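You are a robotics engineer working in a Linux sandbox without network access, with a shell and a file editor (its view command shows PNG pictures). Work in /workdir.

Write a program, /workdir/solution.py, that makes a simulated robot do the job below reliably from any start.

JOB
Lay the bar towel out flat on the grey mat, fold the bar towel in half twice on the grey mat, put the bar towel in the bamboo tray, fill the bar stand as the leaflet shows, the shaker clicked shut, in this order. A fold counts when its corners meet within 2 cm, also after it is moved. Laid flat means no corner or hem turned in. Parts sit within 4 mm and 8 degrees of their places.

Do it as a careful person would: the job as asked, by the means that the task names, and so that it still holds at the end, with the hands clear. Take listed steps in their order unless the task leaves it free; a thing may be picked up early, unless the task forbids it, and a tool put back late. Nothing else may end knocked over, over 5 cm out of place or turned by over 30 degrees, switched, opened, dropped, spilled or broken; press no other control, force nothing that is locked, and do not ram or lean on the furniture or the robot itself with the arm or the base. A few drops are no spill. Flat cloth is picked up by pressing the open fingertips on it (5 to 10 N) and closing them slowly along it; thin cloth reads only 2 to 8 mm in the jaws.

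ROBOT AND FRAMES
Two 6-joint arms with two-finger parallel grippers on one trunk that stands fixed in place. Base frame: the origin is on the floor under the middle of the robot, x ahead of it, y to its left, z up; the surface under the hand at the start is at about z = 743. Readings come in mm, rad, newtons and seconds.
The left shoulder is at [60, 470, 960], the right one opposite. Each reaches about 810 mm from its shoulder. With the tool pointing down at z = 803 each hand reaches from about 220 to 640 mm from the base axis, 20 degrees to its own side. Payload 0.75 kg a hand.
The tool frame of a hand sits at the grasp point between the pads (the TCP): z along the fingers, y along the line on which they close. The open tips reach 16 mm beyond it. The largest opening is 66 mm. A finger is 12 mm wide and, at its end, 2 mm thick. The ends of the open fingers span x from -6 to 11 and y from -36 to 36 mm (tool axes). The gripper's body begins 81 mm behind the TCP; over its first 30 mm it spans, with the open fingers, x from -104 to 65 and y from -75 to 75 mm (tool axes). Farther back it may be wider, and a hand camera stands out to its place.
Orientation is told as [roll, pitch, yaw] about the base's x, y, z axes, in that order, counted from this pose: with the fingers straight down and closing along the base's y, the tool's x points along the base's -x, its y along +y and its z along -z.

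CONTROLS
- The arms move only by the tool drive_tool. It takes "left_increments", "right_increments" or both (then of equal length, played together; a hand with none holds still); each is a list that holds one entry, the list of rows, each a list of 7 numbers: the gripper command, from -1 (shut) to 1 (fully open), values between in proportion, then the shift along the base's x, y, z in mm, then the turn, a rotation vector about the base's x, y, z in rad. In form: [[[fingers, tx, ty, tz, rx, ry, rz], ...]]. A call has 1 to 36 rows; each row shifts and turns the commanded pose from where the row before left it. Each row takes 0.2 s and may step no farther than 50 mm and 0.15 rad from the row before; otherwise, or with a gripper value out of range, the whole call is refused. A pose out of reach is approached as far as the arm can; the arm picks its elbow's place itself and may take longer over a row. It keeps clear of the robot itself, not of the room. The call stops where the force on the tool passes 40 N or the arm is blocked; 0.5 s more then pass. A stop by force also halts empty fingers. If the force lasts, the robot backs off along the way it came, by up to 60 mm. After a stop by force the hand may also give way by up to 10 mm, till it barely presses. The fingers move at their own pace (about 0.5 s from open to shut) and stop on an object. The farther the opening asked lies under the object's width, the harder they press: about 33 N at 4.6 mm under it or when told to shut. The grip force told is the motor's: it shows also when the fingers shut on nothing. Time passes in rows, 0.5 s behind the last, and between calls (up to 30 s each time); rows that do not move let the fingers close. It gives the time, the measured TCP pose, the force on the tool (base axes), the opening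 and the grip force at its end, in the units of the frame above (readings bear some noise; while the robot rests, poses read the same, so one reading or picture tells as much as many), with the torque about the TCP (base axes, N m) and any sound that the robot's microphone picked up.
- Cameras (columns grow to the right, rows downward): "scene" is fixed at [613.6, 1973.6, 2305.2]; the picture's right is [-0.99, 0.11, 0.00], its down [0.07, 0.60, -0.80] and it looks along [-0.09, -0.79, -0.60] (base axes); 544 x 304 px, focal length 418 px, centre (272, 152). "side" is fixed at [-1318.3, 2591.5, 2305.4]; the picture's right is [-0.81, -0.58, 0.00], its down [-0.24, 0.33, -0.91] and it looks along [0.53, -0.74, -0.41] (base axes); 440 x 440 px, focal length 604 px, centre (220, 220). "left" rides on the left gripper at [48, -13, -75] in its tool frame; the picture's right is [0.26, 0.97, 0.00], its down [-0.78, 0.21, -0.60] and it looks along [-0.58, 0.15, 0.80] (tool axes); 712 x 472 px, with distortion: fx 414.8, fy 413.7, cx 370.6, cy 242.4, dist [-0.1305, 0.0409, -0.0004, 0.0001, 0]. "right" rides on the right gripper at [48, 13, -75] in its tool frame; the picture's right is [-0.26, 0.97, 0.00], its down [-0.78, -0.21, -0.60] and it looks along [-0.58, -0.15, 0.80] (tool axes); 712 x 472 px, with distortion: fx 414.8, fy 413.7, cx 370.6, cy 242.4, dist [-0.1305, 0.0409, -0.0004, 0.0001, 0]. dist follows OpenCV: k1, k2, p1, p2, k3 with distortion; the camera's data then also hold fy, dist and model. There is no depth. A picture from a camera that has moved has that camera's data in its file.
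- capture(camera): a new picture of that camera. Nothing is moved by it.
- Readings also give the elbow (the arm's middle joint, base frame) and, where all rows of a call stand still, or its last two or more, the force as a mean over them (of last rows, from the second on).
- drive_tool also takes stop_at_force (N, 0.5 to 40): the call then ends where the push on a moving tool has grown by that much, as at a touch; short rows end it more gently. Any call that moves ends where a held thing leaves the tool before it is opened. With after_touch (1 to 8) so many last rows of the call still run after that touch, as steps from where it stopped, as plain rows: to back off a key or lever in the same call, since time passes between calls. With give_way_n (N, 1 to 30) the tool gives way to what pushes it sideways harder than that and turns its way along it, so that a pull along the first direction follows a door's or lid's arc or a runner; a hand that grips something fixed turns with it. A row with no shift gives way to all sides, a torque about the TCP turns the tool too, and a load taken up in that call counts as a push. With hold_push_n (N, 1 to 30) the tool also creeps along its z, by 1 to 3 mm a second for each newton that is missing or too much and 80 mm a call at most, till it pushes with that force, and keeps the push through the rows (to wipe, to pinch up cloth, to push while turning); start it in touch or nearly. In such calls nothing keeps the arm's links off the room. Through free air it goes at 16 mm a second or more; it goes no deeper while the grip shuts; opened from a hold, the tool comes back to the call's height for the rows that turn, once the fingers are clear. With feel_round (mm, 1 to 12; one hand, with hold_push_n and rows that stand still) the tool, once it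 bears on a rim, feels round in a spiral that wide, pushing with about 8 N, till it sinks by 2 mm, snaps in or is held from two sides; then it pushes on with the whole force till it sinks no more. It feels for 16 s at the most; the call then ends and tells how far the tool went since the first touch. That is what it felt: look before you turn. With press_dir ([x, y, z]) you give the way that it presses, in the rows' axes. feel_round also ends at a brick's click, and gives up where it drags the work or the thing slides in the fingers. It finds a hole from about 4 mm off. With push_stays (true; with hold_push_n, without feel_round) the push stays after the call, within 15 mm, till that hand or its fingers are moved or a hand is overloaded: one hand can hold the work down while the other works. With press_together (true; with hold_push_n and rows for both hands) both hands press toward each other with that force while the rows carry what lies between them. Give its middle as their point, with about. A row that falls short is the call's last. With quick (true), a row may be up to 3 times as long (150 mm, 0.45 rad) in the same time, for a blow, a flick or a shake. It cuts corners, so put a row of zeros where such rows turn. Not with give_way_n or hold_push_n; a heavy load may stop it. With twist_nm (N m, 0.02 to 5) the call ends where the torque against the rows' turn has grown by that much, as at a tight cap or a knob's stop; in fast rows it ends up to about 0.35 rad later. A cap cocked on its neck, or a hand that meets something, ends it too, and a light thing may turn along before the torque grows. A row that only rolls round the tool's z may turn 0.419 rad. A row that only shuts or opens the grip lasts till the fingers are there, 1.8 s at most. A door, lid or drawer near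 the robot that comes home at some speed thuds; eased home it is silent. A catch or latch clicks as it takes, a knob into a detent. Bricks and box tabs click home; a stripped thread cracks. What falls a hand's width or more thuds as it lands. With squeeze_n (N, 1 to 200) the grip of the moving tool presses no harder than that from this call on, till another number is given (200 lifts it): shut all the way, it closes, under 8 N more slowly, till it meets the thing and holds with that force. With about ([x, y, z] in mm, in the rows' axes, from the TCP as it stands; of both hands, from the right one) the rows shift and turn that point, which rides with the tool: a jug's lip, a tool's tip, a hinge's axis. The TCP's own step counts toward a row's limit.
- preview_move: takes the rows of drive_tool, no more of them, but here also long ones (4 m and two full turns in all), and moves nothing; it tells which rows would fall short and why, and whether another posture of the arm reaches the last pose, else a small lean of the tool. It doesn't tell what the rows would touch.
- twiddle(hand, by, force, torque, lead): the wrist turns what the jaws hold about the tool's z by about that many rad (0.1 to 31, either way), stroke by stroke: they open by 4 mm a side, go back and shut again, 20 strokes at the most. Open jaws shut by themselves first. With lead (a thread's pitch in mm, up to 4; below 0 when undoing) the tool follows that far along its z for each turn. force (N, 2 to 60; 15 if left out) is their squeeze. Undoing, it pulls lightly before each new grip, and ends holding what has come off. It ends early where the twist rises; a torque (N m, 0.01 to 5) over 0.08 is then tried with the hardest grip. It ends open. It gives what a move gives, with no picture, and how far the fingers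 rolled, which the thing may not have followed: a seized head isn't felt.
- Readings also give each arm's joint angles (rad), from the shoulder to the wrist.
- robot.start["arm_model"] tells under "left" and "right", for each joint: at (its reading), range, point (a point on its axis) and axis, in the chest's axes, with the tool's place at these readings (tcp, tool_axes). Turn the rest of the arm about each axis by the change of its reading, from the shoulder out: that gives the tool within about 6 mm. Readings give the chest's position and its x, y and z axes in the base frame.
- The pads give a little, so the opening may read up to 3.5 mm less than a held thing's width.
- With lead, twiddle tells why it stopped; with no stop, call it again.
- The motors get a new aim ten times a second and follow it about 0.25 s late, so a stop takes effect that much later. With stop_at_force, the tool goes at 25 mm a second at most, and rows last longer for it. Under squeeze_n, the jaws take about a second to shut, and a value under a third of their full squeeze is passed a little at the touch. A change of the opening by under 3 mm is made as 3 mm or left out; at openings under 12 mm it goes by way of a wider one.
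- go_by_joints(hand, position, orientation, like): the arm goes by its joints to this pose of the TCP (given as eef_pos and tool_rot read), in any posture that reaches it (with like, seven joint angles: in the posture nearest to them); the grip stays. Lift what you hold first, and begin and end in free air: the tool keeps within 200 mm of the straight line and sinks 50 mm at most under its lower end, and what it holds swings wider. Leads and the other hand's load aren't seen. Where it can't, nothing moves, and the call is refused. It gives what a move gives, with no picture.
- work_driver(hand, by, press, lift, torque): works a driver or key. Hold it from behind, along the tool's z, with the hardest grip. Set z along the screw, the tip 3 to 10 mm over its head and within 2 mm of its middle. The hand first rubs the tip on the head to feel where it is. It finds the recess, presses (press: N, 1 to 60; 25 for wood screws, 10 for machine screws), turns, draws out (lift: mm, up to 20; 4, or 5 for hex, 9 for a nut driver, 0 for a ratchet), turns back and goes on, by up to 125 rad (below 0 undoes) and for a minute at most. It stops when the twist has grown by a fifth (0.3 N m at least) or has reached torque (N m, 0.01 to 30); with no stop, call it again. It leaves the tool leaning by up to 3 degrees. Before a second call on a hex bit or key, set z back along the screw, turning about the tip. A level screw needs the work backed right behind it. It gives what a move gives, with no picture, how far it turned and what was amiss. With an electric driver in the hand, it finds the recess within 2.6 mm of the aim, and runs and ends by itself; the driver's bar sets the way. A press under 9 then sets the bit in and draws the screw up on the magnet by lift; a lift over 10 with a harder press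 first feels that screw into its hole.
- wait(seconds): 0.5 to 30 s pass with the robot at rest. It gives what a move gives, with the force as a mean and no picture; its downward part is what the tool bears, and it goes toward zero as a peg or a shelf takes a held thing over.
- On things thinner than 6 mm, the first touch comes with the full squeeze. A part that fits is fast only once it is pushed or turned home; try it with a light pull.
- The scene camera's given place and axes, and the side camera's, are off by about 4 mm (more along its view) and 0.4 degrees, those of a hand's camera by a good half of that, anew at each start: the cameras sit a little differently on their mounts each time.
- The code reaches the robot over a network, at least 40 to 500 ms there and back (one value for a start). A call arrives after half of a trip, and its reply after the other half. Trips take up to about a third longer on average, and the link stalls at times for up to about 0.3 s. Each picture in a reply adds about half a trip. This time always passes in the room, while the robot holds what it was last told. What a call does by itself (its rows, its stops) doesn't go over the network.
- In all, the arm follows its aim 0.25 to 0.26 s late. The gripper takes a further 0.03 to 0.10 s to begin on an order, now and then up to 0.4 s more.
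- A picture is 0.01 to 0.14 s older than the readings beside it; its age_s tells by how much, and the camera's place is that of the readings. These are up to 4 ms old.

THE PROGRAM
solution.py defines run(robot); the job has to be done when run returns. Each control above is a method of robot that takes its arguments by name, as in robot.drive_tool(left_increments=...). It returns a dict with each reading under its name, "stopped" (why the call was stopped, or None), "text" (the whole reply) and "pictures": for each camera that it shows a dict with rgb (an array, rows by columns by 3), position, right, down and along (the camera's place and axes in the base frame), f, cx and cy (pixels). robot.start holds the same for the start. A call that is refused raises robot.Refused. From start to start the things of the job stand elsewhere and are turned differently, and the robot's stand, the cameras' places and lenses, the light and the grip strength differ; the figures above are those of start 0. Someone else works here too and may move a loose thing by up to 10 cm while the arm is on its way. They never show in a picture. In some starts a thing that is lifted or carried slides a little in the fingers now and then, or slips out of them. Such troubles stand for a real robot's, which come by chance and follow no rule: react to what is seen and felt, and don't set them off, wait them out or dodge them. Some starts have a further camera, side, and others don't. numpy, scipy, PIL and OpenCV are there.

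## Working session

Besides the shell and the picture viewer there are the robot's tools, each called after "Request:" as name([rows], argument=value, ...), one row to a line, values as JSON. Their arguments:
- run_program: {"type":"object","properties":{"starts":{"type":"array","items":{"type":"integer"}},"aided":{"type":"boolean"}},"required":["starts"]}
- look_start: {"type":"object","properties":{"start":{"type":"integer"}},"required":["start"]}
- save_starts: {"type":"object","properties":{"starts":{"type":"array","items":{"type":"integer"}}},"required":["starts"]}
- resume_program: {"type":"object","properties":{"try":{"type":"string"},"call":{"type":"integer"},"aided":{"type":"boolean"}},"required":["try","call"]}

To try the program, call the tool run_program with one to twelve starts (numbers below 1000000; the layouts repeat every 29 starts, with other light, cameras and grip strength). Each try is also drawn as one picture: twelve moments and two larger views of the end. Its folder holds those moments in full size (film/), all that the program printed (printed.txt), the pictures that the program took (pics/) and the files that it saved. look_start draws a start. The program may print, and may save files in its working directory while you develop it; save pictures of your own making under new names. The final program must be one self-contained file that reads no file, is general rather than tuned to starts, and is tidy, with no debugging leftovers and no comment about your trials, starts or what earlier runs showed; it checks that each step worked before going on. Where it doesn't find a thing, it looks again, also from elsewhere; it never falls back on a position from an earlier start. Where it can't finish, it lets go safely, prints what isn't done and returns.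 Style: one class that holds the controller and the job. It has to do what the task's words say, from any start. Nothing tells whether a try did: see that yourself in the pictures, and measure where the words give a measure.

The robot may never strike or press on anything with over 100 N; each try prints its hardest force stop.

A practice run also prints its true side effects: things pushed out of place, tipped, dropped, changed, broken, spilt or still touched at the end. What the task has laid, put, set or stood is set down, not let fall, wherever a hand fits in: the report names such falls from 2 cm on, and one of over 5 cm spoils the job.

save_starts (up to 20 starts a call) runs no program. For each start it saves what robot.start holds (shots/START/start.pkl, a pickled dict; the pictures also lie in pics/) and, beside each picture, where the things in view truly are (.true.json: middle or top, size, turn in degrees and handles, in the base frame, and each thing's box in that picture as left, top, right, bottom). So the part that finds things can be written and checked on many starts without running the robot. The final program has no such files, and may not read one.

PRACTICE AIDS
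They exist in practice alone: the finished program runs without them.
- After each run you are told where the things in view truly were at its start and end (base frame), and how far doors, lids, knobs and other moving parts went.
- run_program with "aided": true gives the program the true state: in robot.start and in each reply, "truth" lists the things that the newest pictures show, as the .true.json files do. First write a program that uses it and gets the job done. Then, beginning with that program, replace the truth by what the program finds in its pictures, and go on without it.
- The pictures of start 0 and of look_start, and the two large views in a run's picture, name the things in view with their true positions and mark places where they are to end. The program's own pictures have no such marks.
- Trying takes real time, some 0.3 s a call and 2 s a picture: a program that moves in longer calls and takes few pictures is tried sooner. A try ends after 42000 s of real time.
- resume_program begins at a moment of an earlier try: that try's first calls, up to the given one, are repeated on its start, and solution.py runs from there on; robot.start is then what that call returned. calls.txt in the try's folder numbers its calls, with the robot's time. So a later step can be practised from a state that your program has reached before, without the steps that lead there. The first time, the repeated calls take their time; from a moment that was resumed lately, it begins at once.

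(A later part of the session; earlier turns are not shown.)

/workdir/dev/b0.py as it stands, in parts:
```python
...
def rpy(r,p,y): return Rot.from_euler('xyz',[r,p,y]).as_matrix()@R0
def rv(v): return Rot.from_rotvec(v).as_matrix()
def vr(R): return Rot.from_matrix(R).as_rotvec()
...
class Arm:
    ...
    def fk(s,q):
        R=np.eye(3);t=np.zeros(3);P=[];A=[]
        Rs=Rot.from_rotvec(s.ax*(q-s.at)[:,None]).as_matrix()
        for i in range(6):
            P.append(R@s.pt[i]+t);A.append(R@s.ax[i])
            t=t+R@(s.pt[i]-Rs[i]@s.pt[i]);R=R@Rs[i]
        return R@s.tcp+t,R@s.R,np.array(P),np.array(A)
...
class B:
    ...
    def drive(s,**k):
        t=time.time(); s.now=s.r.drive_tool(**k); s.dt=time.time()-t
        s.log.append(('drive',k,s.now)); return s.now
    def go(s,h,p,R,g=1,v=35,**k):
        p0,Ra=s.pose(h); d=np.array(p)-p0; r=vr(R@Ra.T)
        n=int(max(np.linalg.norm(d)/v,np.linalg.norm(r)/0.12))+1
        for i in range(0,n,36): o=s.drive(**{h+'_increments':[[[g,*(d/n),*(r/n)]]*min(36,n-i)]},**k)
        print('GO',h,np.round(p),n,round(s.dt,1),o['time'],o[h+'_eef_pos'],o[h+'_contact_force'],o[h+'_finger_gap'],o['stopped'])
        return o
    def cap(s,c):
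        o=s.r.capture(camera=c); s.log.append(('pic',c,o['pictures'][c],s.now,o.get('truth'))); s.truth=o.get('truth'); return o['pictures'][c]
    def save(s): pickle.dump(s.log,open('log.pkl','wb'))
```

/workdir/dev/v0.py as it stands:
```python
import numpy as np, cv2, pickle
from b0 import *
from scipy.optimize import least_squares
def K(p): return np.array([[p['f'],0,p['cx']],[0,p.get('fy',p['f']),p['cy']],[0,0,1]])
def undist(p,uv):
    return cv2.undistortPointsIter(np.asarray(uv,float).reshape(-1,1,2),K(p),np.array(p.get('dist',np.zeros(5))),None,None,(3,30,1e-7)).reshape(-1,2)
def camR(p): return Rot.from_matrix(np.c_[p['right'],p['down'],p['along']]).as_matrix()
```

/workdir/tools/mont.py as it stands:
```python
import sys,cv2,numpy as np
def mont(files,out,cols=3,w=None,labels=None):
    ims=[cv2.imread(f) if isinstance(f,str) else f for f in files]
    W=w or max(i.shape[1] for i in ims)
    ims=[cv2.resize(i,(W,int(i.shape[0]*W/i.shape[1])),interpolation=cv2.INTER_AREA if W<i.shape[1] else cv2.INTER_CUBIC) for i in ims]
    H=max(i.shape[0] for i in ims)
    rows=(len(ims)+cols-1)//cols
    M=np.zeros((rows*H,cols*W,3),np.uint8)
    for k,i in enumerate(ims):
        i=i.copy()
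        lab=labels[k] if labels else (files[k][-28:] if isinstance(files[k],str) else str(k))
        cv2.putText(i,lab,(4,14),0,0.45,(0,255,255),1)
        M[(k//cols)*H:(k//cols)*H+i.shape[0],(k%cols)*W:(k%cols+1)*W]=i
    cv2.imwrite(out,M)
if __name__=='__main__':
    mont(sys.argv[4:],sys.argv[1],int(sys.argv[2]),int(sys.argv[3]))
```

View /workdir/view/a.jpg

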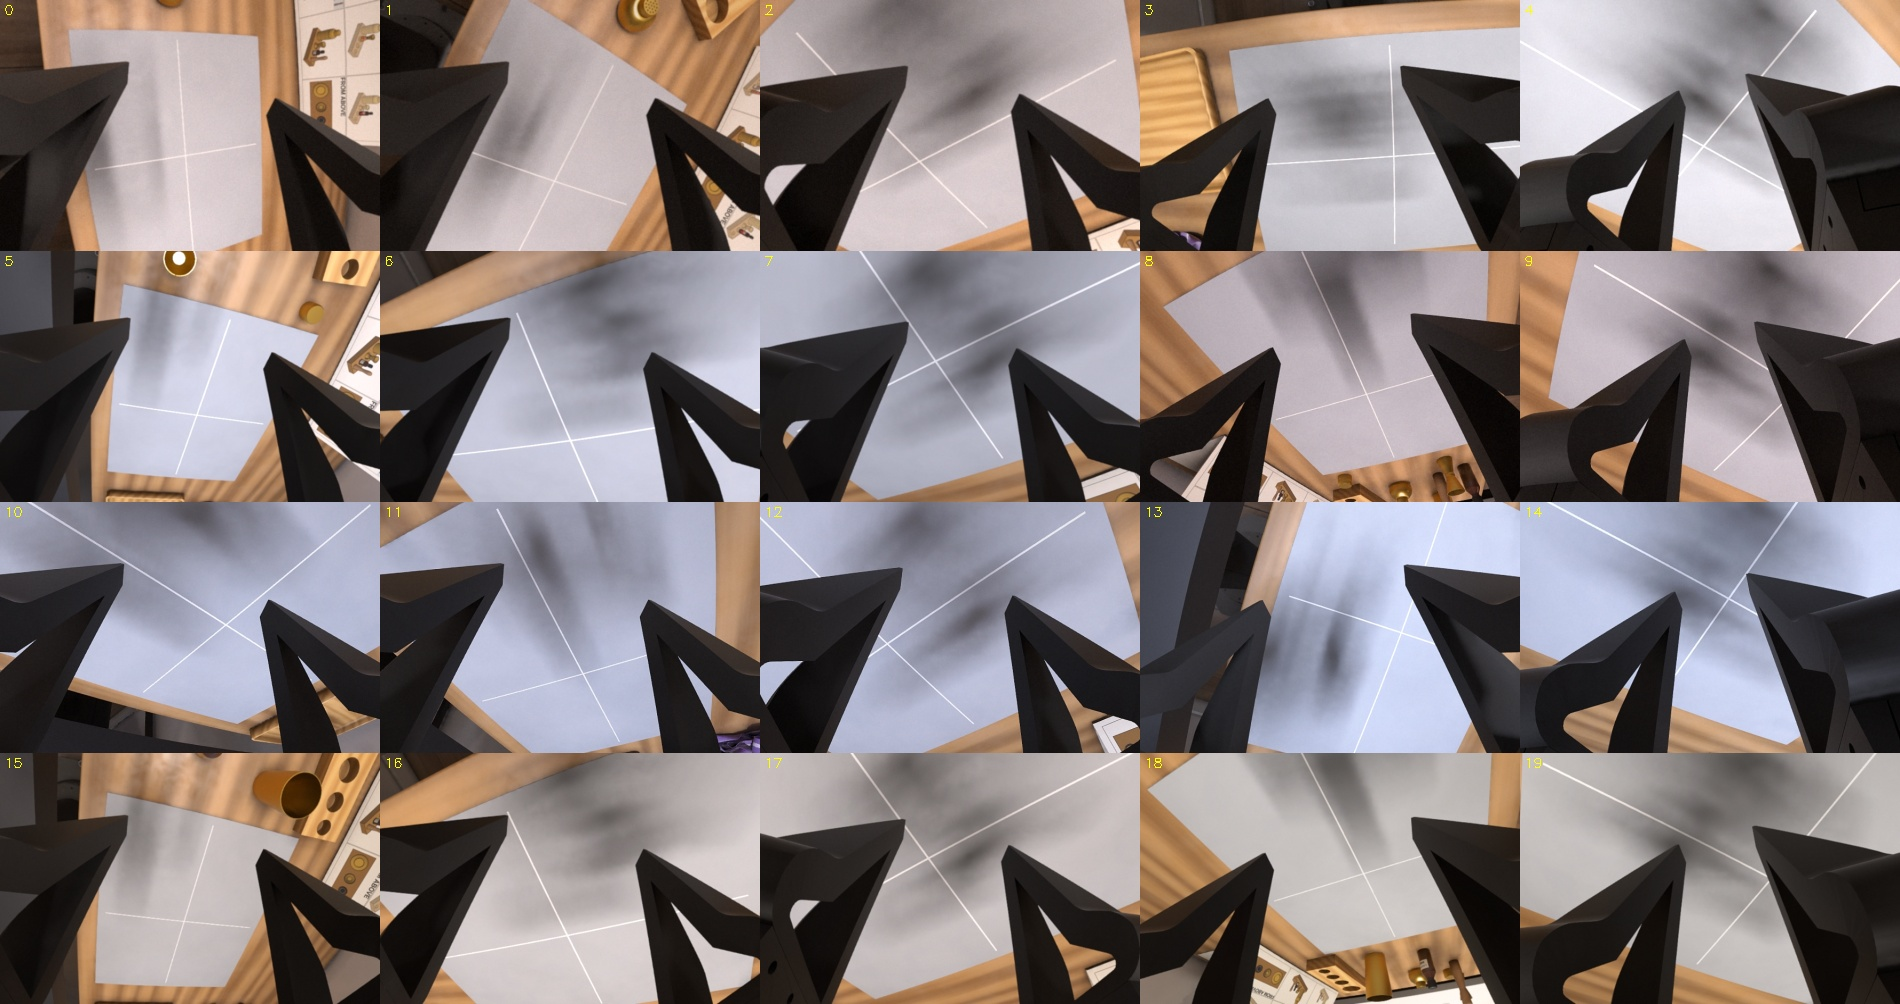

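```bash
cd /workdir; cat >> dev/v0.py <<'E'
from scipy import ndimage as ndi
def samp(im,uv): return ndi.map_coordinates(im,[uv[:,1],uv[:,0]],order=1,mode='nearest')
def mat_points(pic):
    """-> uv, normal (image), kind (0 edge: normal points to wood; 1 ridge)"""
    im=cv2.GaussianBlur(pic['rgb'].astype(np.float32),(0,0),1.2)
    S=im.sum(2); w=im[...,0]-im[...,2]; c=w/(S+15); gr=(im[...,1]*2-im[...,0]-im[...,2])/(S+15)
    gx=cv2.Sobel(w,-1,1,0)/8; gy=cv2.Sobel(w,-1,0,1)/8; m=np.hypot(gx,gy)
    v,u=np.nonzero(m>6); uv=np.c_[u,v].astype(float); n=np.c_[gx[v,u],gy[v,u]]/m[v,u,None]
    a,b,m0=samp(m,uv-n),samp(m,uv+n),m[v,u]; k=(m0>a)&(m0>=b)
    uv=(uv+n*(0.5*(a-b)/(a+b-2*m0-1e-9))[:,None])[k]; n=n[k]
    k=np.ones(len(uv),bool)
    for d in(4,9): k&=(samp(c,uv-d*n)<0.075)&(samp(S,uv-d*n)>280)&(samp(gr,uv-d*n)>-0.07)
    k&=(samp(c,uv+4*n)>0.1)&(samp(S,uv+4*n)>200)
    E=(uv[k],n[k])
    g=S/3
    xx=cv2.Sobel(g,-1,2,0)/4; yy=cv2.Sobel(g,-1,0,2)/4; xy=cv2.Sobel(g,-1,1,1)/4
    lam=-((xx+yy)/2-np.hypot((xx-yy)/2,xy))
    v,u=np.nonzero((lam>1.0)&(g>100)&(c<0.075)); th=0.5*np.arctan2(-2*xy[v,u],(yy-xx)[v,u]); n=np.c_[np.cos(th),np.sin(th)]; uv=np.c_[u,v].astype(float)
    a,b,m0=samp(lam,uv-n),samp(lam,uv+n),lam[v,u]; k=(m0>a)&(m0>=b)
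    uv=(uv+n*(0.5*(a-b)/(a+b-2*m0-1e-9))[:,None])[k]; n=n[k]
    g0=samp(g,uv); k=np.ones(len(uv),bool)
    for d in(7,11):
        a,b=samp(g,uv-d*n),samp(g,uv+d*n); k&=(g0-np.maximum(a,b)>5)&(abs(a-b)<10)&(samp(gr,uv+d*n)>-0.07)&(samp(c,uv+d*n)<0.075)
    uv=np.r_[E[0],uv[k]]; kind=np.r_[np.zeros(len(E[0])),np.ones(k.sum())]; n=np.r_[E[1],n[k]]
    k=(uv>6).all(1)&(uv[:,0]<705)&(uv[:,1]<465)
    return uv[k],n[k],kind[k]
def rays(p,uv): return np.c_[undist(p,uv),np.ones(len(uv))]
def hit(c,R,r,z):
    d=r@R.T; return c+d*((z-c[2])/d[:,2])[:,None]
def mat_obs(pic,mat):
    uv,n,kind=mat_points(pic); c=np.array(pic['position']);R=camR(pic)
    r=rays(pic,uv); X=hit(c,R,r,743); T=hit(c,R,rays(pic,uv+n[:,::-1]*[-1,1]),743)-X; N=hit(c,R,rays(pic,uv+n),743)-X
    T/=np.linalg.norm(T,axis=1)[:,None]; ax=(abs(T[:,0])>abs(T[:,1])).astype(int); i=np.arange(len(X))
    off=np.where(kind==1,0,np.sign(N[i,ax])*np.where(ax==0,170,220))
    Np=N-T*(N*T).sum(1)[:,None]; off=np.where(kind==1,0,np.sign(Np[i,ax])*np.where(ax==0,170,220))
    k=(abs(T[i,ax])<0.3)&(abs(X[i,ax]-mat[ax]-off)<55)&(abs(X[i,1-ax]-mat[1-ax])<np.where(ax==0,250,200))&((r@R.T)[:,2]<-0.2)
    return r[k],ax[k],off[k],uv[k]
def mat_res(c,R,r,ax,off,mat):
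    # angular (px) distance of ray to the plane through camera and line
    d=r@R.T; i=np.arange(len(r)); a=mat[ax]+off-c[ax]; h=743-c[2]
    return 415*(d[i,ax]*h-d[:,2]*a)/np.hypot(a,h)
E
cat > /tmp/a.py <<'E'
import sys; sys.path[:0]=['/workdir/dev','/workdir/tools']
from v0 import *; from mont import mont
np.set_printoptions(precision=1,suppress=True,linewidth=200)
out={}
ims=[]
for s in (0,4,7,12):
    L=pickle.load(open(f'runs/003_start{s}/log.pkl','rb')); st=L[0][1]
    mat=np.array([t for t in st['truth'] if t['name']=='grey mat'][0]['top'])
    D=[]; prev=None; cur=st
    for l in L:
        if l[0]=='drive': prev,cur=cur,l[2]
        if l[0]!='pic': continue
        h,p=l[1],l[2]; r,ax,off,uv=mat_obs(p,mat); c=np.array(p['position']);R=camR(p)
        x=np.zeros(6)
        for sc in (20,5,1):
            f=lambda x:np.r_[mat_res(c+x[:3],rv(x[3:])@R,r,ax,off,mat),x[:3]/20,x[3:]/0.1]
            o=least_squares(f,x,loss='cauchy',f_scale=sc,x_scale=[1,1,1,.003,.003,.003]); x=o.x
        k=abs(o.fun[:-6])<1.5
        sd=np.sqrt(np.diag(np.linalg.inv(o.jac.T@o.jac+1e-6*np.eye(6))))
        D.append(dict(h=h,r=r[k][::6],ax=ax[k][::6],off=off[k][::6],c=c,R=R,x=x,sd=sd,q=np.array(l[3][h+'_joint angles'])[J],qp=np.array(prev[h+'_joint angles'])[J],now=l[3]))
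        if s==4 and len(D)%4==0: print(h,len(r),k.sum(),round(o.fun[:-6][k].std(),2),x[:3],np.degrees(x[3:]),np.degrees(R.T@x[3:]),sd[:3])
    out[s]=(st,mat,D)
pickle.dump(out,open('/tmp/cal.pkl','wb'))
E
python3 /tmp/a.py
```

```text
left 1678 1677 0.15 [-7.   0.2 -4. ] [-3.2  0.6  1.4] [-2.7 -0.3 -2.2] [0.3 0.1 0.2]
left 1487 1487 0.1 [-2.7  4.7 -5.4] [-2.6  1.7  0.3] [-2.5 -1.4 -1.3] [0.3 0.2 0.1]
left 896 896 0.09 [-4.9 -2.5 -1.9] [-2.5  1.2  2.5] [ 1.1 -0.9 -3.5] [0.1 0.2 0.1]
left 1231 1231 0.07 [ 2.5 -1.  13.3] [-3.4  1.1  0.5] [ 3.6  0.2 -0. ] [0.2 0.2 0.2]
left 1023 1023 0.09 [ 0.3 -2.1  3.7] [-2.5  1.   1.9] [ 2.6 -1.2 -1.6] [0.2 0.2 0.1]
left 1613 1613 0.12 [-0.4  6.3 -1.8] [-3.3  0.3  1.7] [-1.8  3.2 -0.9] [0.2 0.1 0.2]
left 1168 1168 0.1 [-4.6 -0.4 -1.9] [-2.5  1.6  1.5] [ 0.1 -2.  -2.7] [0.1 0.1 0.2]
left 1618 1618 0.09 [-1.  -3.9  3.7] [-2.6  0.8  2.3] [ 1.3 -1.6 -2.9] [0.2 0.2 0.1]
left 1630 1630 0.08 [-4.4 -2.3  0.9] [-2.8  0.9  1.9] [-0.4 -2.1 -2.8] [0.2 0.2 0.1]
left 781 775 0.07 [-3.9 -1.3 -0.1] [-2.7  0.9  2.1] [-0.6 -1.2 -3.3] [0.4 0.7 0.8]
right 1065 1064 0.08 [ 3.5 -0.4  0. ] [-4.3 -0.8 -1.2] [-1.8 -4.2 -0.6] [0.4 0.3 0.1]
right 1526 1526 0.11 [ 5.6 -0.5  6.6] [-3.7 -1.5 -1.3] [ 2.8 -3.1  0.3] [0.3 0.3 0.2]
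right 1160 1160 0.11 [5.9 0.8 8.9] [-2.7 -2.3 -1. ] [ 2.9 -2.1 -0. ] [0.2 0.2 0.1]
right 1150 1150 0.09 [-0.  -0.2 -2.8] [-3.6  0.6  1.1] [-2.6 -1.9 -1.9] [0.2 0.2 0.1]
right 1597 1597 0.1 [ 4.3 -2.1  1.5] [-4.2 -0.5  0.1] [ 0.4 -3.9 -1.6] [0.2 0.2 0.2]
right 1405 1405 0.17 [6.1 0.1 6.5] [-3.4 -0.3 -1. ] [3.1 0.9 1.5] [0.2 0.2 0.1]
right 1498 1498 0.16 [6.1 0.2 6.6] [-4.  -0.  -1.1] [ 3.5 -0.4  2.2] [0.3 0.2 0.2]
right 1347 1347 0.1 [ 4.8 -0.   7.7] [-2.7 -1.6 -1.3] [ 3.3 -1.  -0.1] [0.1 0.2 0.1]
right 1271 1263 0.08 [-1.5 -5.4  5.1] [-3.8 -1.1 -1.8] [ 2.8 -3.3  1. ] [0.2 0.1 0.1]
right 1180 1180 0.11 [ 4.1 -2.7  4.1] [-3.7 -0.9 -0.4] [ 1.2 -3.3 -1.6] [0.1 0.2 0.1]
```

```bash
cd /workdir; cat > /tmp/b.py <<'E'
import sys; sys.path[:0]=['/workdir/dev','/workdir/tools']
from v0 import *
np.set_printoptions(precision=2,suppress=True,linewidth=200)
out=pickle.load(open('/tmp/cal.pkl','rb'))
def skew(v): return np.array([[0,-v[2],v[1]],[v[2],0,-v[0]],[-v[1],v[0],0]])
def grav(A,q):
    p,R,P,Ax=A.fk(q)
    ms=[(0.8,(P[1]+P[2])/2,1),(0.7,(P[2]+P[4])/2,2),(0.8,P[4]+R@[10,0,80],5)]
    return np.array([sum(np.cross(x-P[j],[0,0,-9.81*m])@Ax[j] for m,x,l in ms if l>=j)/1000 for j in range(6)])
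def model(A,d,x,use):
    q=d['q']; g=d['g']
    dq=x['j']+x['g']*g+x['b']*np.sign(q-d['qp'])+x['s']*np.tanh(g/0.05)+x['k']*(q-A.at)
    p0,R0_,_,_=d['fk']; p1,R1,_,_=A.fk(q+dq)
    R1=rv(x['w'])@R1; p1=p1+x['t']*300
    c=p1+R1@(R0_.T@(d['c']-p0)+x['m'][:3]*300); R=R1@rv(x['m'][3:])@R0_.T@d['R']
    return c,R
sz=dict(j=6,g=6,b=6,s=6,k=6,w=3,t=3,m=6)
for s,(st,mat,D) in out.items():
  for h in('left','right'):
    A=Arm(st['arm_model'][h]); DD=[d for d in D if d['h']==h and d['sd'][:3].max()<0.6]
    for d in DD: d['g']=grav(A,d['q']); d['fk']=A.fk(d['q'])
    for use in ('jm','wtm','jgm','jgsm','jgbm','jgsbkwtm'):
        def un(v):
            x={k:np.zeros(n) for k,n in sz.items()};i=0
            for k in use: x[k]=v[i:i+sz[k]];i+=sz[k]
            return x
        def f(v):
            x=un(v);r=[]
            for d in DD:
                c,R=model(A,d,x,use); r+= [c-d['c']-d['x'][:3],vr(R@(rv(d['x'][3:])@d['R']).T)*150]
            return np.r_[np.concatenate(r),v*10]
        o=least_squares(f,np.zeros(sum(sz[k] for k in use)),max_nfev=5); r=o.fun[:6*len(DD)].reshape(-1,6)
        print(s,h,len(DD),use,'mm',r[:,:3].std(0),'deg',np.degrees(r[:,3:].std(0)/150))
        if use in('jgsbkwtm',): print('    ',' '.join(f'{k}{np.degrees(v)}' for k,v in un(o.x).items() if k in use))
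E
time python3 /tmp/b.py
```

```text
0 left 40 jm mm [0.43 0.77 0.29] deg [0.08 0.1  0.04]
0 left 40 wtm mm [0.7  0.79 1.64] deg [0.32 0.18 0.51]
0 left 40 jgm mm [0.42 0.75 0.28] deg [0.1  0.08 0.05]
0 left 40 jgsm mm [0.43 0.74 0.28] deg [0.11 0.08 0.05]
0 left 40 jgbm mm [0.42 0.72 0.26] deg [0.12 0.08 0.04]
0 left 40 jgsbkwtm mm [0.34 0.35 0.21] deg [0.06 0.06 0.03]
     j[ 0.55 -0.16  0.26 -1.9  -1.5  -0.07] g[ 0.    0.06 -0.09  0.28 -0.01 -0.05] b[-0.01  0.    0.03 -0.    0.02  0.01] s[-0.   -0.16  0.26 -0.03  0.02 -0.08] k[-0.15 -0.34 -0.12 -0.03 -0.01 -0.03] w[-0.07 -0.02 -0.04] t[-0.81 -0.42  0.02] m[-0.4  -0.39  0.56  0.04 -0.11 -0.67]
0 right 41 jm mm [0.36 0.39 0.5 ] deg [0.07 0.05 0.05]
0 right 41 wtm mm [0.44 0.4  0.49] deg [0.1  0.12 0.13]
0 right 41 jgm mm [0.36 0.38 0.43] deg [0.05 0.07 0.05]
0 right 41 jgsm mm [0.35 0.38 0.43] deg [0.05 0.07 0.06]
0 right 41 jgbm mm [0.35 0.38 0.42] deg [0.06 0.06 0.06]
0 right 41 jgsbkwtm mm [0.32 0.33 0.35] deg [0.05 0.04 0.03]
     j[-0.02  0.17  0.11 -0.06  0.67 -1.85] g[ 0.   -0.02 -0.17  0.27  0.25  0.02] b[ 0.   -0.   -0.01  0.    0.01  0.01] s[-0.    0.17  0.11 -0.03  0.02 -0.05] k[-0.15  0.06  0.04  0.13  0.14 -0.  ] w[-0.14 -0.29  0.11] t[ 0.06  0.02 -0.13] m[ 0.82  0.14 -1.48 -0.11  0.04 -1.98]
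4 left 39 jm mm [0.94 1.32 1.74] deg [0.24 0.15 0.16]
4 left 39 wtm mm [1.19 1.21 3.06] deg [0.24 0.44 0.69]
4 left 39 jgm mm [0.88 1.33 1.66] deg [0.23 0.17 0.13]
4 left 39 jgsm mm [0.87 1.32 1.66] deg [0.24 0.17 0.13]
4 left 39 jgbm mm [0.78 1.19 1.66] deg [0.24 0.16 0.14]
4 left 39 jgsbkwtm mm [0.4  0.59 1.05] deg [0.15 0.17 0.12]
     j[-1.   -0.86 -0.19  2.77 -1.9   0.14] g[-0.    0.32 -0.1  -0.71 -1.54  0.  ] b[-0.01 -0.04 -0.11 -0.   -0.05 -0.07] s[-0.   -0.86 -0.19 -0.01 -0.03  0.24] k[-0.37 -1.48  0.43 -0.11 -0.43 -0.07] w[0.49 0.6  0.  ] t[-1.49  0.83 -0.32] m[ 0.19 -0.43  0.07 -0.26 -0.31  0.04]
4 right 41 jm mm [1.16 1.45 1.32] deg [0.13 0.13 0.14]
4 right 41 wtm mm [1.63 1.18 2.45] deg [0.17 0.46 0.72]
4 right 41 jgm mm [1.15 1.44 0.81] deg [0.15 0.17 0.13]
4 right 41 jgsm mm [1.12 1.39 0.8 ] deg [0.19 0.19 0.13]
4 right 41 jgbm mm [1.18 1.27 0.74] deg [0.15 0.18 0.13]
4 right 41 jgsbkwtm mm [0.89 0.82 0.66] deg [0.14 0.12 0.08]
     j[ 0.67  1.08 -0.85 -2.68  2.33  1.28] g[-0.   -0.16  0.17  1.54 -0.36  0.09] b[ 0.01 -0.03 -0.07 -0.08 -0.05 -0.07] s[ 0.    1.08 -0.85  0.02  0.13  0.02] k[-0.81  0.39  0.3   1.09  0.33 -0.06] w[-0.3   0.15 -0.35] t[ 0.88 -0.25  0.56] m[ 0.4  -0.14 -0.67  0.24 -0.09  0.32]
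7 left 39 jm mm [0.54 1.17 0.8 ] deg [0.19 0.12 0.12]
7 left 39 wtm mm [0.59 0.69 1.44] deg [0.27 0.38 0.56]
7 left 39 jgm mm [0.49 1.1  0.63] deg [0.22 0.11 0.09]
7 left 39 jgsm mm [0.48 1.09 0.63] deg [0.22 0.12 0.1 ]
7 left 39 jgbm mm [0.5  1.02 0.61] deg [0.23 0.12 0.1 ]
7 left 39 jgsbkwtm mm [0.43 0.49 0.37] deg [0.1  0.08 0.05]
     j[ 0.08  0.79 -0.3  -0.06  2.2  -2.62] g[ 0.   -0.2   0.13 -0.05 -0.3  -0.07] b[ 0.01 -0.02  0.01 -0.02 -0.06 -0.01] s[ 0.    0.79 -0.3  -0.03  0.01  0.05] k[-0.22  0.78 -0.04 -0.07  0.33 -0.01] w[0.15 0.11 0.05] t[1.16 0.42 0.16] m[-0.09  0.66  0.29  0.16 -0.06  2.39]
7 right 37 jm mm [0.38 1.05 0.63] deg [0.1  0.11 0.06]
7 right 37 wtm mm [0.69 0.67 1.15] deg [0.36 0.27 0.44]
7 right 37 jgm mm [0.34 1.   0.44] deg [0.16 0.06 0.04]
7 right 37 jgsm mm [0.33 1.01 0.43] deg [0.16 0.05 0.04]
7 right 37 jgbm mm [0.35 0.97 0.41] deg [0.16 0.07 0.05]
7 right 37 jgsbkwtm mm [0.21 0.35 0.32] deg [0.05 0.06 0.03]
     j[ 0.31 -0.01  0.12 -0.96 -1.52  0.11] g[-0.   -0.02 -0.08  0.28 -0.04  0.02] b[ 0.01 -0.   -0.02  0.01 -0.02 -0.01] s[ 0.   -0.01  0.12 -0.01  0.03 -0.02] k[ 0.07  0.08 -0.04  0.04 -0.02  0.02] w[-0.1  -0.05  0.21] t[-1.11  0.15 -0.09] m[ 0.05  0.32 -0.06 -0.23 -0.16 -0.18]
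12 left 39 jm mm [0.4  1.23 0.61] deg [0.11 0.14 0.14]
12 left 39 wtm mm [0.74 0.94 1.66] deg [0.34 0.15 0.31]
12 left 39 jgm mm [0.39 1.19 0.52] deg [0.11 0.11 0.11]
12 left 39 jgsm mm [0.38 1.18 0.53] deg [0.11 0.1  0.11]
12 left 39 jgbm mm [0.35 1.08 0.52] deg [0.12 0.11 0.09]
12 left 39 jgsbkwtm mm [0.38 0.45 0.41] deg [0.08 0.07 0.07]
     j[ 0.48  0.14 -0.34 -1.51 -0.77  2.19] g[ 0.   -0.02  0.02 -0.32 -0.29 -0.06] b[-0.01 -0.05 -0.07 -0.04 -0.05 -0.07] s[ 0.    0.14 -0.34  0.02  0.02  0.05] k[ 0.02 -0.01 -0.09 -0.36 -0.18 -0.01] w[-0.02  0.22  0.02] t[-1.1  -0.22 -0.07] m[ 0.32 -0.07 -0.66 -0.25 -0.17 -0.7 ]
12 right 41 jm mm [0.75 1.58 0.97] deg [0.15 0.16 0.17]
12 right 41 wtm mm [0.91 0.9  1.53] deg [0.32 0.43 0.6 ]
12 right 41 jgm mm [0.73 1.6  0.59] deg [0.2  0.12 0.13]
12 right 41 jgsm mm [0.72 1.58 0.58] deg [0.21 0.13 0.13]
12 right 41 jgbm mm [0.76 1.44 0.54] deg [0.2  0.14 0.13]
12 right 41 jgsbkwtm mm [0.44 0.53 0.43] deg [0.09 0.07 0.08]
     j[-0.09 -0.33  0.36 -0.04 -2.76  1.09] g[ 0.    0.06 -0.15 -0.25 -0.42 -0.04] b[-0.   -0.03 -0.07 -0.04 -0.05 -0.05] s[-0.   -0.33  0.36 -0.03  0.05 -0.14] k[ 0.04 -0.4  -0.28 -0.4  -0.25 -0.02] w[ 0.06 -0.09  0.36] t[-1.82  0.43 -0.33] m[-0.03  0.14  0.39  0.08  0.02  0.92]
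real	0m35.340s
user	0m38.617s
sys	0m0.068s
```

```bash
cd /workdir
cat > solution.py <<'E'
import sys; sys.path.insert(0,'/workdir/dev')
from b0 import *
def run(robot):
    sys.stdout=open('out.txt','w')
    b=B(robot); T={t['name']:t for t in robot.start['truth']}
    b.go('left',[450,350,950],rpy(0,0,0))
    for ax in (2,0,1):
        for sg in(-1,1,-1):
            for i in range(6):
                r=[1,0,0,0,0,0,0]; r[1+ax]=3*sg
                o=b.drive(left_increments=[[r]]); print('S',ax,sg,o['left_eef_pos'],o['left_tool_rot'],o['left_joint angles'],o['left_contact_force'])
    b.go('left',[400,200,1000],rpy(0,-0.7,-1.57))
    c=np.array(T['bar towel']['centre'])
    b.go('right',[c[0]-60,c[1],950],rpy(0,0.1,0)); b.cap('right')
    b.go('right',[c[0]-10,c[1],860],rpy(0,-0.2,0)); b.cap('right')
    b.go('right',[c[0],c[1],770],rpy(0,-0.3,0),v=15); b.cap('right')
    print(b.drive(right_increments=[[[g,0,0,0,0,0,0] for g in np.linspace(1,-1,6)]])['text']); b.cap('right')
    b.go('right',[c[0]-50,c[1],1050],rpy(0,-0.5,0),-1); b.cap('right');b.cap('left');print(b.truth[0])
    b.go('right',[450,-100,1100],rpy(0,-0.5,0.8),-1); b.cap('right');b.cap('left');b.cap('scene');print(b.truth[0])
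    b.go('right',[450,-30,820],rpy(0,-0.4,0.8),-1); b.cap('right');b.cap('left');b.cap('scene');print(b.truth[0])
    b.go('right',[400,-130,1000],rpy(0,0,0.8),1); b.cap('right');b.cap('scene');print(b.truth[0])
    cs=np.array(b.truth[0]['own_corners']); m=np.array(b.truth[0]['centre']); c=cs[np.argmax(np.linalg.norm(cs-m,axis=1))]
    R=rpy(0,-0.5,0.8)
    b.go('right',[c[0],c[1],850],R,0.3); b.go('right',[c[0],c[1],800],R,0.3);b.cap('right')
    b.go('right',[c[0],c[1],725],R,0.3,v=5,stop_at_force=8); b.cap('right')
    print(b.drive(right_increments=[[[g,0,0,0,0,0,0] for g in np.linspace(.3,-1,8)]],hold_push_n=6)['text']); b.cap('right')
    b.go('right',[450,-100,1200],rpy(0,-1,0.8),-1); b.cap('right');b.cap('left');b.cap('scene');print(b.truth[0])
    b.r.wait(seconds=3);b.cap('left');print(b.truth[0])
    b.go('right',[450,0,1100],rpy(0,-1,0.8),-1)
    b.go('right',[450,-250,800],rpy(0,-.5,0.8),-1,v=20);b.cap('left');b.cap('scene');print(b.truth[0])
    b.save(); sys.stdout.flush()
E
```

```text
(no output)
```

Request:
run_program(starts=[16], aided=true)

```text
start 16: the program ran to its end; ended at 96 s after 95 calls; force stops 0; side effects: none; picture: runs/004_start16/film.png
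truly, at the start (base frame, mm): bar towel middle [637.0, -445.0, 764.0], its own corners [[690.0, -508.0, 741.0], [737.0, -447.0, 741.0], [686.0, -374.0, 741.0], [603.0, -541.0, 741.0]], 20% lying open; grey mat top [456.0, -30.0, 743.0], turned -90.0 degrees; towel tray top [396.0, -410.0, 746.0], turned -88.0 degrees; bamboo bar stand middle [570.0, 348.0, 755.0], turned -85.0 degrees; gold shaker tin middle [422.0, 498.0, 790.0], turned 27.0 degrees; gold jigger middle [288.0, 229.0, 777.0], turned 23.0 degrees; small bitters bottle middle [410.0, 276.0, 785.0], turned -48.0 degrees; wooden muddler middle [383.0, 361.0, 802.0], turned -112.0 degrees; gold strainer dome middle [305.0, 320.0, 764.0], turned -143.0 degrees; gold shaker cap middle [438.0, 417.0, 751.0], turned 154.0 degrees; bamboo tray middle [396.0, -410.0, 751.0], turned -88.0 degrees
truly, at the end (base frame, mm): bar towel middle [448.0, -28.0, 766.0], its own corners [[460.0, -69.0, 746.0], [476.0, 37.0, 744.0], [409.0, 39.0, 744.0], [498.0, -74.0, 786.0]], 18% lying open; grey mat top [456.0, -30.0, 743.0], turned -90.0 degrees; towel tray top [396.0, -410.0, 746.0], turned -88.0 degrees; bamboo bar stand middle [570.0, 348.0, 755.0], turned -85.0 degrees; gold shaker tin middle [422.0, 498.0, 790.0], turned 27.0 degrees; gold jigger middle [288.0, 229.0, 777.0], turned 23.0 degrees; small bitters bottle middle [410.0, 276.0, 785.0], turned -48.0 degrees; wooden muddler middle [383.0, 361.0, 802.0], turned -112.0 degrees; gold strainer dome middle [305.0, 320.0, 764.0], turned -143.0 degrees; gold shaker cap middle [438.0, 417.0, 751.0], turned 154.0 degrees; bamboo tray middle [396.0, -410.0, 751.0], turned -88.0 degrees; leaflet middle [795.0, 263.0, 873.0], turned -83.0 degrees
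```

```bash
cd /workdir; d=$(ls -d runs/*_start16|tail -1); grep -v "^left_\|^chest\|elbow\|joint" $d/out.txt | cut -c1-330; python3 tools/mont.py view/a.jpg 5 380 $(ls $d/pics/*.png | tail -n +5)
```

```text
GO left [450 350 950] 8 1.3 2.2 [447.4, 348.1, 958.7] [0.0, 0.3, 1.9] 66.0 None
S 2 -1 [449.0, 349.2, 954.7] [-0.012, -0.007, 0.001] [0.297, 0.202, 0.0, 1.665, 0.012, 1.265, 0.293] [0.4, 0.2, 2.4]
S 2 -1 [449.0, 349.5, 952.2] [-0.014, -0.007, 0.001] [0.295, 0.204, 0.0, 1.67, 0.012, 1.257, 0.291] [0.1, -0.2, 1.5]
S 2 -1 [449.3, 349.6, 949.1] [-0.014, -0.007, 0.001] [0.295, 0.208, 0.0, 1.676, 0.012, 1.248, 0.291] [0.4, 0.8, 2.4]
S 2 -1 [449.5, 349.4, 946.1] [-0.014, -0.007, 0.001] [0.295, 0.211, 0.0, 1.681, 0.012, 1.239, 0.291] [0.0, -0.6, 2.1]
S 2 -1 [449.2, 349.5, 943.2] [-0.014, -0.007, 0.001] [0.295, 0.213, 0.0, 1.689, 0.012, 1.23, 0.291] [0.3, -0.8, 2.4]
S 2 -1 [449.5, 349.5, 939.8] [-0.014, -0.007, 0.001] [0.295, 0.218, 0.0, 1.695, 0.012, 1.222, 0.291] [1.2, 0.2, 1.7]
S 2 1 [449.3, 349.6, 939.7] [-0.012, -0.005, 0.002] [0.295, 0.218, 0.0, 1.695, 0.012, 1.222, 0.291] [-2.0, 0.8, 0.4]
S 2 1 [447.8, 350.2, 940.2] [-0.01, 0.004, 0.002] [0.295, 0.218, 0.0, 1.695, 0.012, 1.23, 0.291] [-2.8, 0.3, -1.7]
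S 2 1 [446.8, 350.5, 941.1] [-0.009, 0.009, 0.002] [0.293, 0.218, 0.0, 1.691, 0.012, 1.239, 0.291] [-3.3, 1.1, -1.1]
S 2 1 [447.5, 350.3, 943.7] [-0.009, 0.011, 0.002] [0.293, 0.218, 0.0, 1.681, 0.012, 1.25, 0.291] [-3.2, 0.3, -1.1]
S 2 1 [447.2, 350.4, 944.9] [-0.007, 0.012, 0.002] [0.293, 0.218, 0.0, 1.677, 0.012, 1.258, 0.29] [-2.6, 1.2, -2.4]
S 2 1 [447.2, 350.6, 946.8] [-0.007, 0.016, 0.002] [0.293, 0.216, 0.0, 1.67, 0.012, 1.267, 0.29] [-2.2, 0.5, -1.6]
S 2 -1 [447.2, 350.6, 946.8] [-0.007, 0.016, 0.002] [0.293, 0.218, 0.0, 1.67, 0.012, 1.267, 0.29] [0.2, -1.1, 0.8]
S 2 -1 [448.8, 350.2, 946.0] [-0.009, 0.007, 0.002] [0.293, 0.218, 0.0, 1.672, 0.012, 1.257, 0.29] [2.0, -0.3, 1.9]
S 2 -1 [449.0, 350.1, 945.0] [-0.011, 0.003, 0.002] [0.293, 0.218, 0.0, 1.677, 0.012, 1.248, 0.29] [1.8, -1.6, 1.3]
S 2 -1 [449.1, 350.0, 943.9] [-0.011, 0.002, 0.002] [0.293, 0.218, 0.0, 1.681, 0.012, 1.243, 0.29] [1.6, -0.3, 1.3]
S 2 -1 [449.7, 349.8, 942.5] [-0.012, -0.004, 0.002] [0.293, 0.218, 0.0, 1.686, 0.012, 1.232, 0.29] [2.0, -0.2, 1.7]
S 2 -1 [449.1, 350.1, 940.1] [-0.012, -0.005, 0.002] [0.293, 0.218, 0.0, 1.695, 0.012, 1.222, 0.29] [0.2, -1.9, 2.2]
S 0 -1 [446.3, 350.7, 936.8] [-0.011, 0.003, 0.002] [0.293, 0.218, 0.0, 1.705, 0.012, 1.22, 0.291] [1.6, -0.1, 1.2]
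S 0 -1 [443.6, 351.5, 932.9] [-0.007, 0.012, 0.002] [0.293, 0.218, 0.0, 1.717, 0.012, 1.215, 0.291] [2.7, -0.2, 0.9]
S 0 -1 [440.6, 351.6, 929.4] [-0.005, 0.019, 0.0] [0.297, 0.218, 0.0, 1.731, 0.012, 1.21, 0.291] [4.5, -0.8, 0.5]
S 0 -1 [438.1, 351.8, 927.0] [-0.003, 0.026, 0.0] [0.298, 0.218, 0.0, 1.74, 0.012, 1.208, 0.293] [4.8, -1.0, -0.3]
S 0 -1 [434.0, 352.0, 926.8] [-0.003, 0.026, 0.0] [0.3, 0.208, 0.0, 1.756, 0.012, 1.203, 0.295] [5.3, -2.2, -0.6]
S 0 -1 [431.8, 351.5, 926.5] [-0.003, 0.026, 0.0] [0.304, 0.202, 0.0, 1.766, 0.012, 1.199, 0.298] [5.7, -1.2, 0.5]
S 0 1 [431.7, 351.6, 926.9] [-0.004, 0.025, 0.0] [0.304, 0.201, 0.0, 1.766, 0.012, 1.199, 0.298] [0.0, -0.3, -1.2]
S 0 1 [434.3, 350.7, 929.2] [-0.005, 0.017, 0.0] [0.304, 0.201, 0.0, 1.758, 0.012, 1.199, 0.298] [-1.1, 0.9, -1.5]
S 0 1 [437.9, 350.5, 932.5] [-0.009, 0.007, 0.002] [0.3, 0.201, 0.0, 1.747, 0.012, 1.201, 0.297] [-3.3, 1.1, -1.3]
S 0 1 [441.0, 350.6, 935.8] [-0.012, -0.002, 0.002] [0.298, 0.201, 0.0, 1.735, 0.012, 1.204, 0.295] [-4.3, 2.0, -1.5]
S 0 1 [443.8, 350.1, 936.2] [-0.012, -0.002, 0.002] [0.298, 0.208, 0.0, 1.721, 0.012, 1.208, 0.295] [-6.0, 1.6, -1.2]
S 0 1 [446.1, 349.5, 936.7] [-0.012, -0.002, 0.002] [0.297, 0.216, 0.0, 1.709, 0.012, 1.213, 0.293] [-4.6, 1.0, -0.7]
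S 0 -1 [446.6, 349.8, 937.1] [-0.012, -0.002, 0.002] [0.295, 0.216, 0.0, 1.707, 0.012, 1.215, 0.291] [0.2, -0.7, 1.0]
S 0 -1 [443.9, 350.8, 934.4] [-0.009, 0.009, 0.002] [0.297, 0.216, 0.0, 1.716, 0.012, 1.215, 0.293] [3.4, -0.5, 1.0]
S 0 -1 [440.9, 351.8, 930.8] [-0.007, 0.018, 0.002] [0.297, 0.216, 0.0, 1.73, 0.012, 1.211, 0.293] [3.2, -1.1, 1.1]
S 0 -1 [437.7, 351.7, 927.5] [-0.004, 0.026, 0.0] [0.298, 0.216, 0.0, 1.74, 0.012, 1.208, 0.293] [4.5, -1.4, -0.5]
S 0 -1 [434.2, 351.9, 926.6] [-0.004, 0.026, 0.0] [0.3, 0.208, 0.0, 1.756, 0.012, 1.203, 0.297] [4.8, -0.5, 0.0]
S 0 -1 [431.9, 350.8, 926.2] [-0.004, 0.026, 0.0] [0.304, 0.202, 0.0, 1.766, 0.012, 1.199, 0.3] [5.1, -1.3, 0.5]
S 1 -1 [431.0, 348.5, 926.2] [-0.004, 0.026, 0.0] [0.311, 0.202, 0.0, 1.766, 0.012, 1.197, 0.305] [4.0, -0.6, -0.9]
S 1 -1 [430.2, 345.9, 926.1] [-0.004, 0.026, 0.0] [0.318, 0.202, 0.0, 1.766, 0.012, 1.197, 0.312] [1.6, -0.5, -1.9]
S 1 -1 [429.4, 343.9, 926.1] [-0.004, 0.026, 0.0] [0.323, 0.202, 0.0, 1.766, 0.012, 1.197, 0.318] [0.5, 0.8, -2.8]
S 1 -1 [428.7, 340.7, 926.2] [-0.002, 0.026, 0.002] [0.332, 0.202, 0.0, 1.766, 0.012, 1.197, 0.328] [-0.9, 0.4, -2.6]
S 1 -1 [428.8, 337.5, 927.3] [-0.003, 0.023, 0.0] [0.339, 0.202, 0.0, 1.761, 0.012, 1.197, 0.333] [-0.8, 1.1, -1.9]
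S 1 -1 [428.1, 334.5, 927.8] [-0.003, 0.021, 0.0] [0.347, 0.202, 0.0, 1.759, 0.012, 1.197, 0.342] [-1.5, -0.3, -2.1]
S 1 1 [428.2, 334.8, 927.8] [-0.003, 0.021, 0.0] [0.346, 0.202, 0.0, 1.759, 0.012, 1.197, 0.34] [0.9, -0.6, -0.9]
S 1 1 [429.5, 337.8, 927.6] [-0.003, 0.021, 0.0] [0.339, 0.202, 0.0, 1.761, 0.012, 1.197, 0.333] [1.9, -1.7, -0.4]
S 1 1 [430.2, 340.4, 927.5] [-0.003, 0.021, 0.002] [0.332, 0.202, 0.0, 1.761, 0.012, 1.197, 0.328] [3.6, -1.5, -1.4]
S 1 1 [430.9, 342.7, 927.8] [-0.005, 0.021, 0.002] [0.325, 0.202, 0.0, 1.761, 0.012, 1.197, 0.321] [3.7, -0.4, -0.8]
S 1 1 [430.7, 346.6, 926.8] [-0.004, 0.024, 0.0] [0.316, 0.202, 0.0, 1.765, 0.012, 1.197, 0.311] [5.1, -1.2, 0.5]
S 1 1 [430.7, 349.8, 926.2] [-0.003, 0.026, 0.0] [0.307, 0.201, 0.0, 1.768, 0.012, 1.197, 0.304] [4.7, -2.3, -0.4]
S 1 -1 [430.6, 348.9, 925.9] [-0.003, 0.026, 0.0] [0.311, 0.201, 0.0, 1.768, 0.012, 1.197, 0.305] [5.5, -1.7, 0.1]
S 1 -1 [429.6, 346.1, 926.0] [-0.003, 0.026, 0.0] [0.318, 0.201, 0.0, 1.768, 0.012, 1.197, 0.312] [2.5, -0.7, -1.0]
S 1 -1 [428.7, 343.6, 925.9] [-0.003, 0.026, 0.0] [0.325, 0.201, 0.0, 1.768, 0.012, 1.197, 0.319] [1.7, -0.2, -0.9]
S 1 -1 [429.0, 340.8, 927.0] [-0.003, 0.022, 0.002] [0.332, 0.201, 0.0, 1.765, 0.012, 1.197, 0.328] [-1.7, 1.1, -2.0]
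S 1 -1 [428.2, 338.4, 926.9] [-0.003, 0.022, 0.002] [0.337, 0.201, 0.0, 1.765, 0.012, 1.197, 0.333] [-1.4, 0.9, -2.8]
S 1 -1 [429.1, 335.3, 928.5] [-0.005, 0.018, 0.0] [0.346, 0.201, 0.0, 1.759, 0.012, 1.197, 0.34] [-2.0, 0.9, -1.5]
GO left [ 400  200 1000] 15 2.0 48.2 [401.9, 199.3, 1007.5] [-4.5, 1.6, -0.4] 66.0 None
GO right [ 577. -445.  950.] 10 1.5 50.8 [575.7, -442.6, 950.8] [-7.3, -0.7, -1.2] 66.0 None
GO right [ 627. -445.  860.] 3 0.9 52.1 [627.2, -446.3, 865.3] [0.5, 1.5, 2.4] 66.0 None
GO right [ 637. -445.  770.] 7 3.5 54.2 [636.5, -446.9, 769.2] [1.4, 0.2, 1.9] 66.0 None
time: 62.9
right_eef_pos: [636.7, -444.6, 767.8]
right_tool_rot: [-0.004, -0.309, 0.003]
right_contact_force: [-1.5, 1.2, 7.4]
right_mean force: [-0.96, 0.27, 5.67]
right_wrist_torque: [0.02, -0.04, 0.04]
right_finger_gap: 6.6
right_grasp_force: 12.8
head pan, tilt: [0.03, 0.81]
GO right [ 587. -445. 1050.] 9 15.5 65.4 [589.4, -446.3, 1026.9] [-0.1, -0.1, -3.3] 6.4 None
{'name': 'bar towel', 'centre': [588.0, -444.0, 985.0], 'corners': [[675.0, -421.0, 969.0], [502.0, -413.0, 945.0], [503.0, -489.0, 988.0], [684.0, -462.0, 969.0]], 'top_z': 1074.0, 'own_corners': [[600.0, -446.0, 798.0], [675.0, -421.0, 969.0], [593.0, -400.0, 972.0], [584.0, -487.0, 946.0]], 'lies_open': 0.13}
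GO right [ 450 -100 1100] 11 16.1 68.5 [448.2, -102.3, 1119.0] [-3.7, -3.8, -2.4] 6.4 None
{'name': 'bar towel', 'centre': [447.0, -103.0, 1076.0], 'corners': [[484.0, -21.0, 1064.0], [368.0, -147.0, 1030.0], [427.0, -194.0, 1075.0], [511.0, -38.0, 1059.0]], 'top_z': 1166.0, 'own_corners': [[468.0, -99.0, 887.0], [469.0, -25.0, 1060.0], [423.0, -69.0, 1062.0], [479.0, -129.0, 1037.0]], 'lies_open': 0.12}
GO right [450 -30 820] 9 13.5 71.3 [447.8, -33.0, 819.5] [-3.3, -2.9, 0.4] 6.4 None
{'name': 'bar towel', 'centre': [454.0, -39.0, 794.0], 'corners': [[444.0, 41.0, 825.0], [386.0, -54.0, 797.0], [472.0, -110.0, 756.0], [528.0, 15.0, 753.0]], 'top_z': 866.0, 'own_corners': [[460.0, -69.0, 746.0], [472.0, 37.0, 749.0], [421.0, -2.0, 757.0], [504.0, -69.0, 783.0]], 'lies_open': 0.15}
GO right [ 400 -130 1000] 7 6.4 73.6 [401.4, -123.6, 985.1] [0.5, -0.3, -1.9] 66.0 None
{'name': 'bar towel', 'centre': [450.0, -29.0, 770.0], 'corners': [[430.0, 57.0, 751.0], [382.0, -56.0, 744.0], [472.0, -109.0, 759.0], [527.0, 4.0, 750.0]], 'top_z': 826.0, 'own_corners': [[460.0, -69.0, 746.0], [475.0, 37.0, 744.0], [413.0, 44.0, 744.0], [500.0, -72.0, 788.0]], 'lies_open': 0.17}
GO right [413.  44. 850.] 7 1.2 75.8 [412.5, 37.8, 864.7] [-3.5, -4.7, 0.5] 42.9 None
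GO right [413.  44. 800.] 2 1.3 76.8 [413.1, 44.0, 799.7] [-2.8, -4.9, 1.3] 42.9 None
GO right [413.  44. 725.] 15 9.4 79.7 [415.0, 47.9, 762.1] [-1.1, -1.5, 4.9] 42.9 stopped in row 11 (right hand): the force on the tool changed by as much as was asked; the commanded pose now lies on the row's line, as far along as the tool got
time: 82.2
right_eef_pos: [417.6, 50.3, 764.7]
right_tool_rot: [0.005, -0.527, 0.794]
right_contact_force: [-3.2, -4.6, 2.5]
right_mean force: [-2.55, -4.49, 2.04]
right_wrist_torque: [0.09, -0.1, 0.01]
right_finger_gap: 0.0
right_grasp_force: 25.3
head pan, tilt: [0.03, 0.81]
GO right [ 450 -100 1200] 14 4.4 85.7 [456.3, -88.7, 1180.7] [0.8, 0.7, -2.3] 0.0 None
{'name': 'bar towel', 'centre': [448.0, -28.0, 766.0], 'corners': [[437.0, 58.0, 757.0], [377.0, -48.0, 780.0], [473.0, -109.0, 758.0], [527.0, 4.0, 750.0]], 'top_z': 811.0, 'own_corners': [[460.0, -69.0, 746.0], [476.0, 37.0, 744.0], [409.0, 39.0, 744.0], [498.0, -74.0, 786.0]], 'lies_open': 0.18}
{'name': 'bar towel', 'centre': [448.0, -28.0, 766.0], 'corners': [[437.0, 58.0, 757.0], [377.0, -48.0, 780.0], [473.0, -109.0, 758.0], [527.0, 4.0, 750.0]], 'top_z': 811.0, 'own_corners': [[460.0, -69.0, 746.0], [476.0, 37.0, 744.0], [409.0, 39.0, 744.0], [498.0, -74.0, 786.0]], 'lies_open': 0.18}
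GO right [ 450    0 1100] 4 0.9 91.2 [446.7, -7.6, 1118.1] [-2.8, -4.0, -1.5] 0.0 None
GO right [ 450 -250  800] 20 3.1 95.7 [448.0, -247.4, 809.4] [0.3, 1.1, 1.6] 0.0 None
{'name': 'bar towel', 'centre': [448.0, -28.0, 766.0], 'corners': [[437.0, 58.0, 757.0], [377.0, -48.0, 780.0], [473.0, -109.0, 758.0], [527.0, 4.0, 750.0]], 'top_z': 811.0, 'own_corners': [[460.0, -69.0, 746.0], [476.0, 37.0, 744.0], [409.0, 39.0, 744.0], [498.0, -74.0, 786.0]], 'lies_open': 0.18}
```

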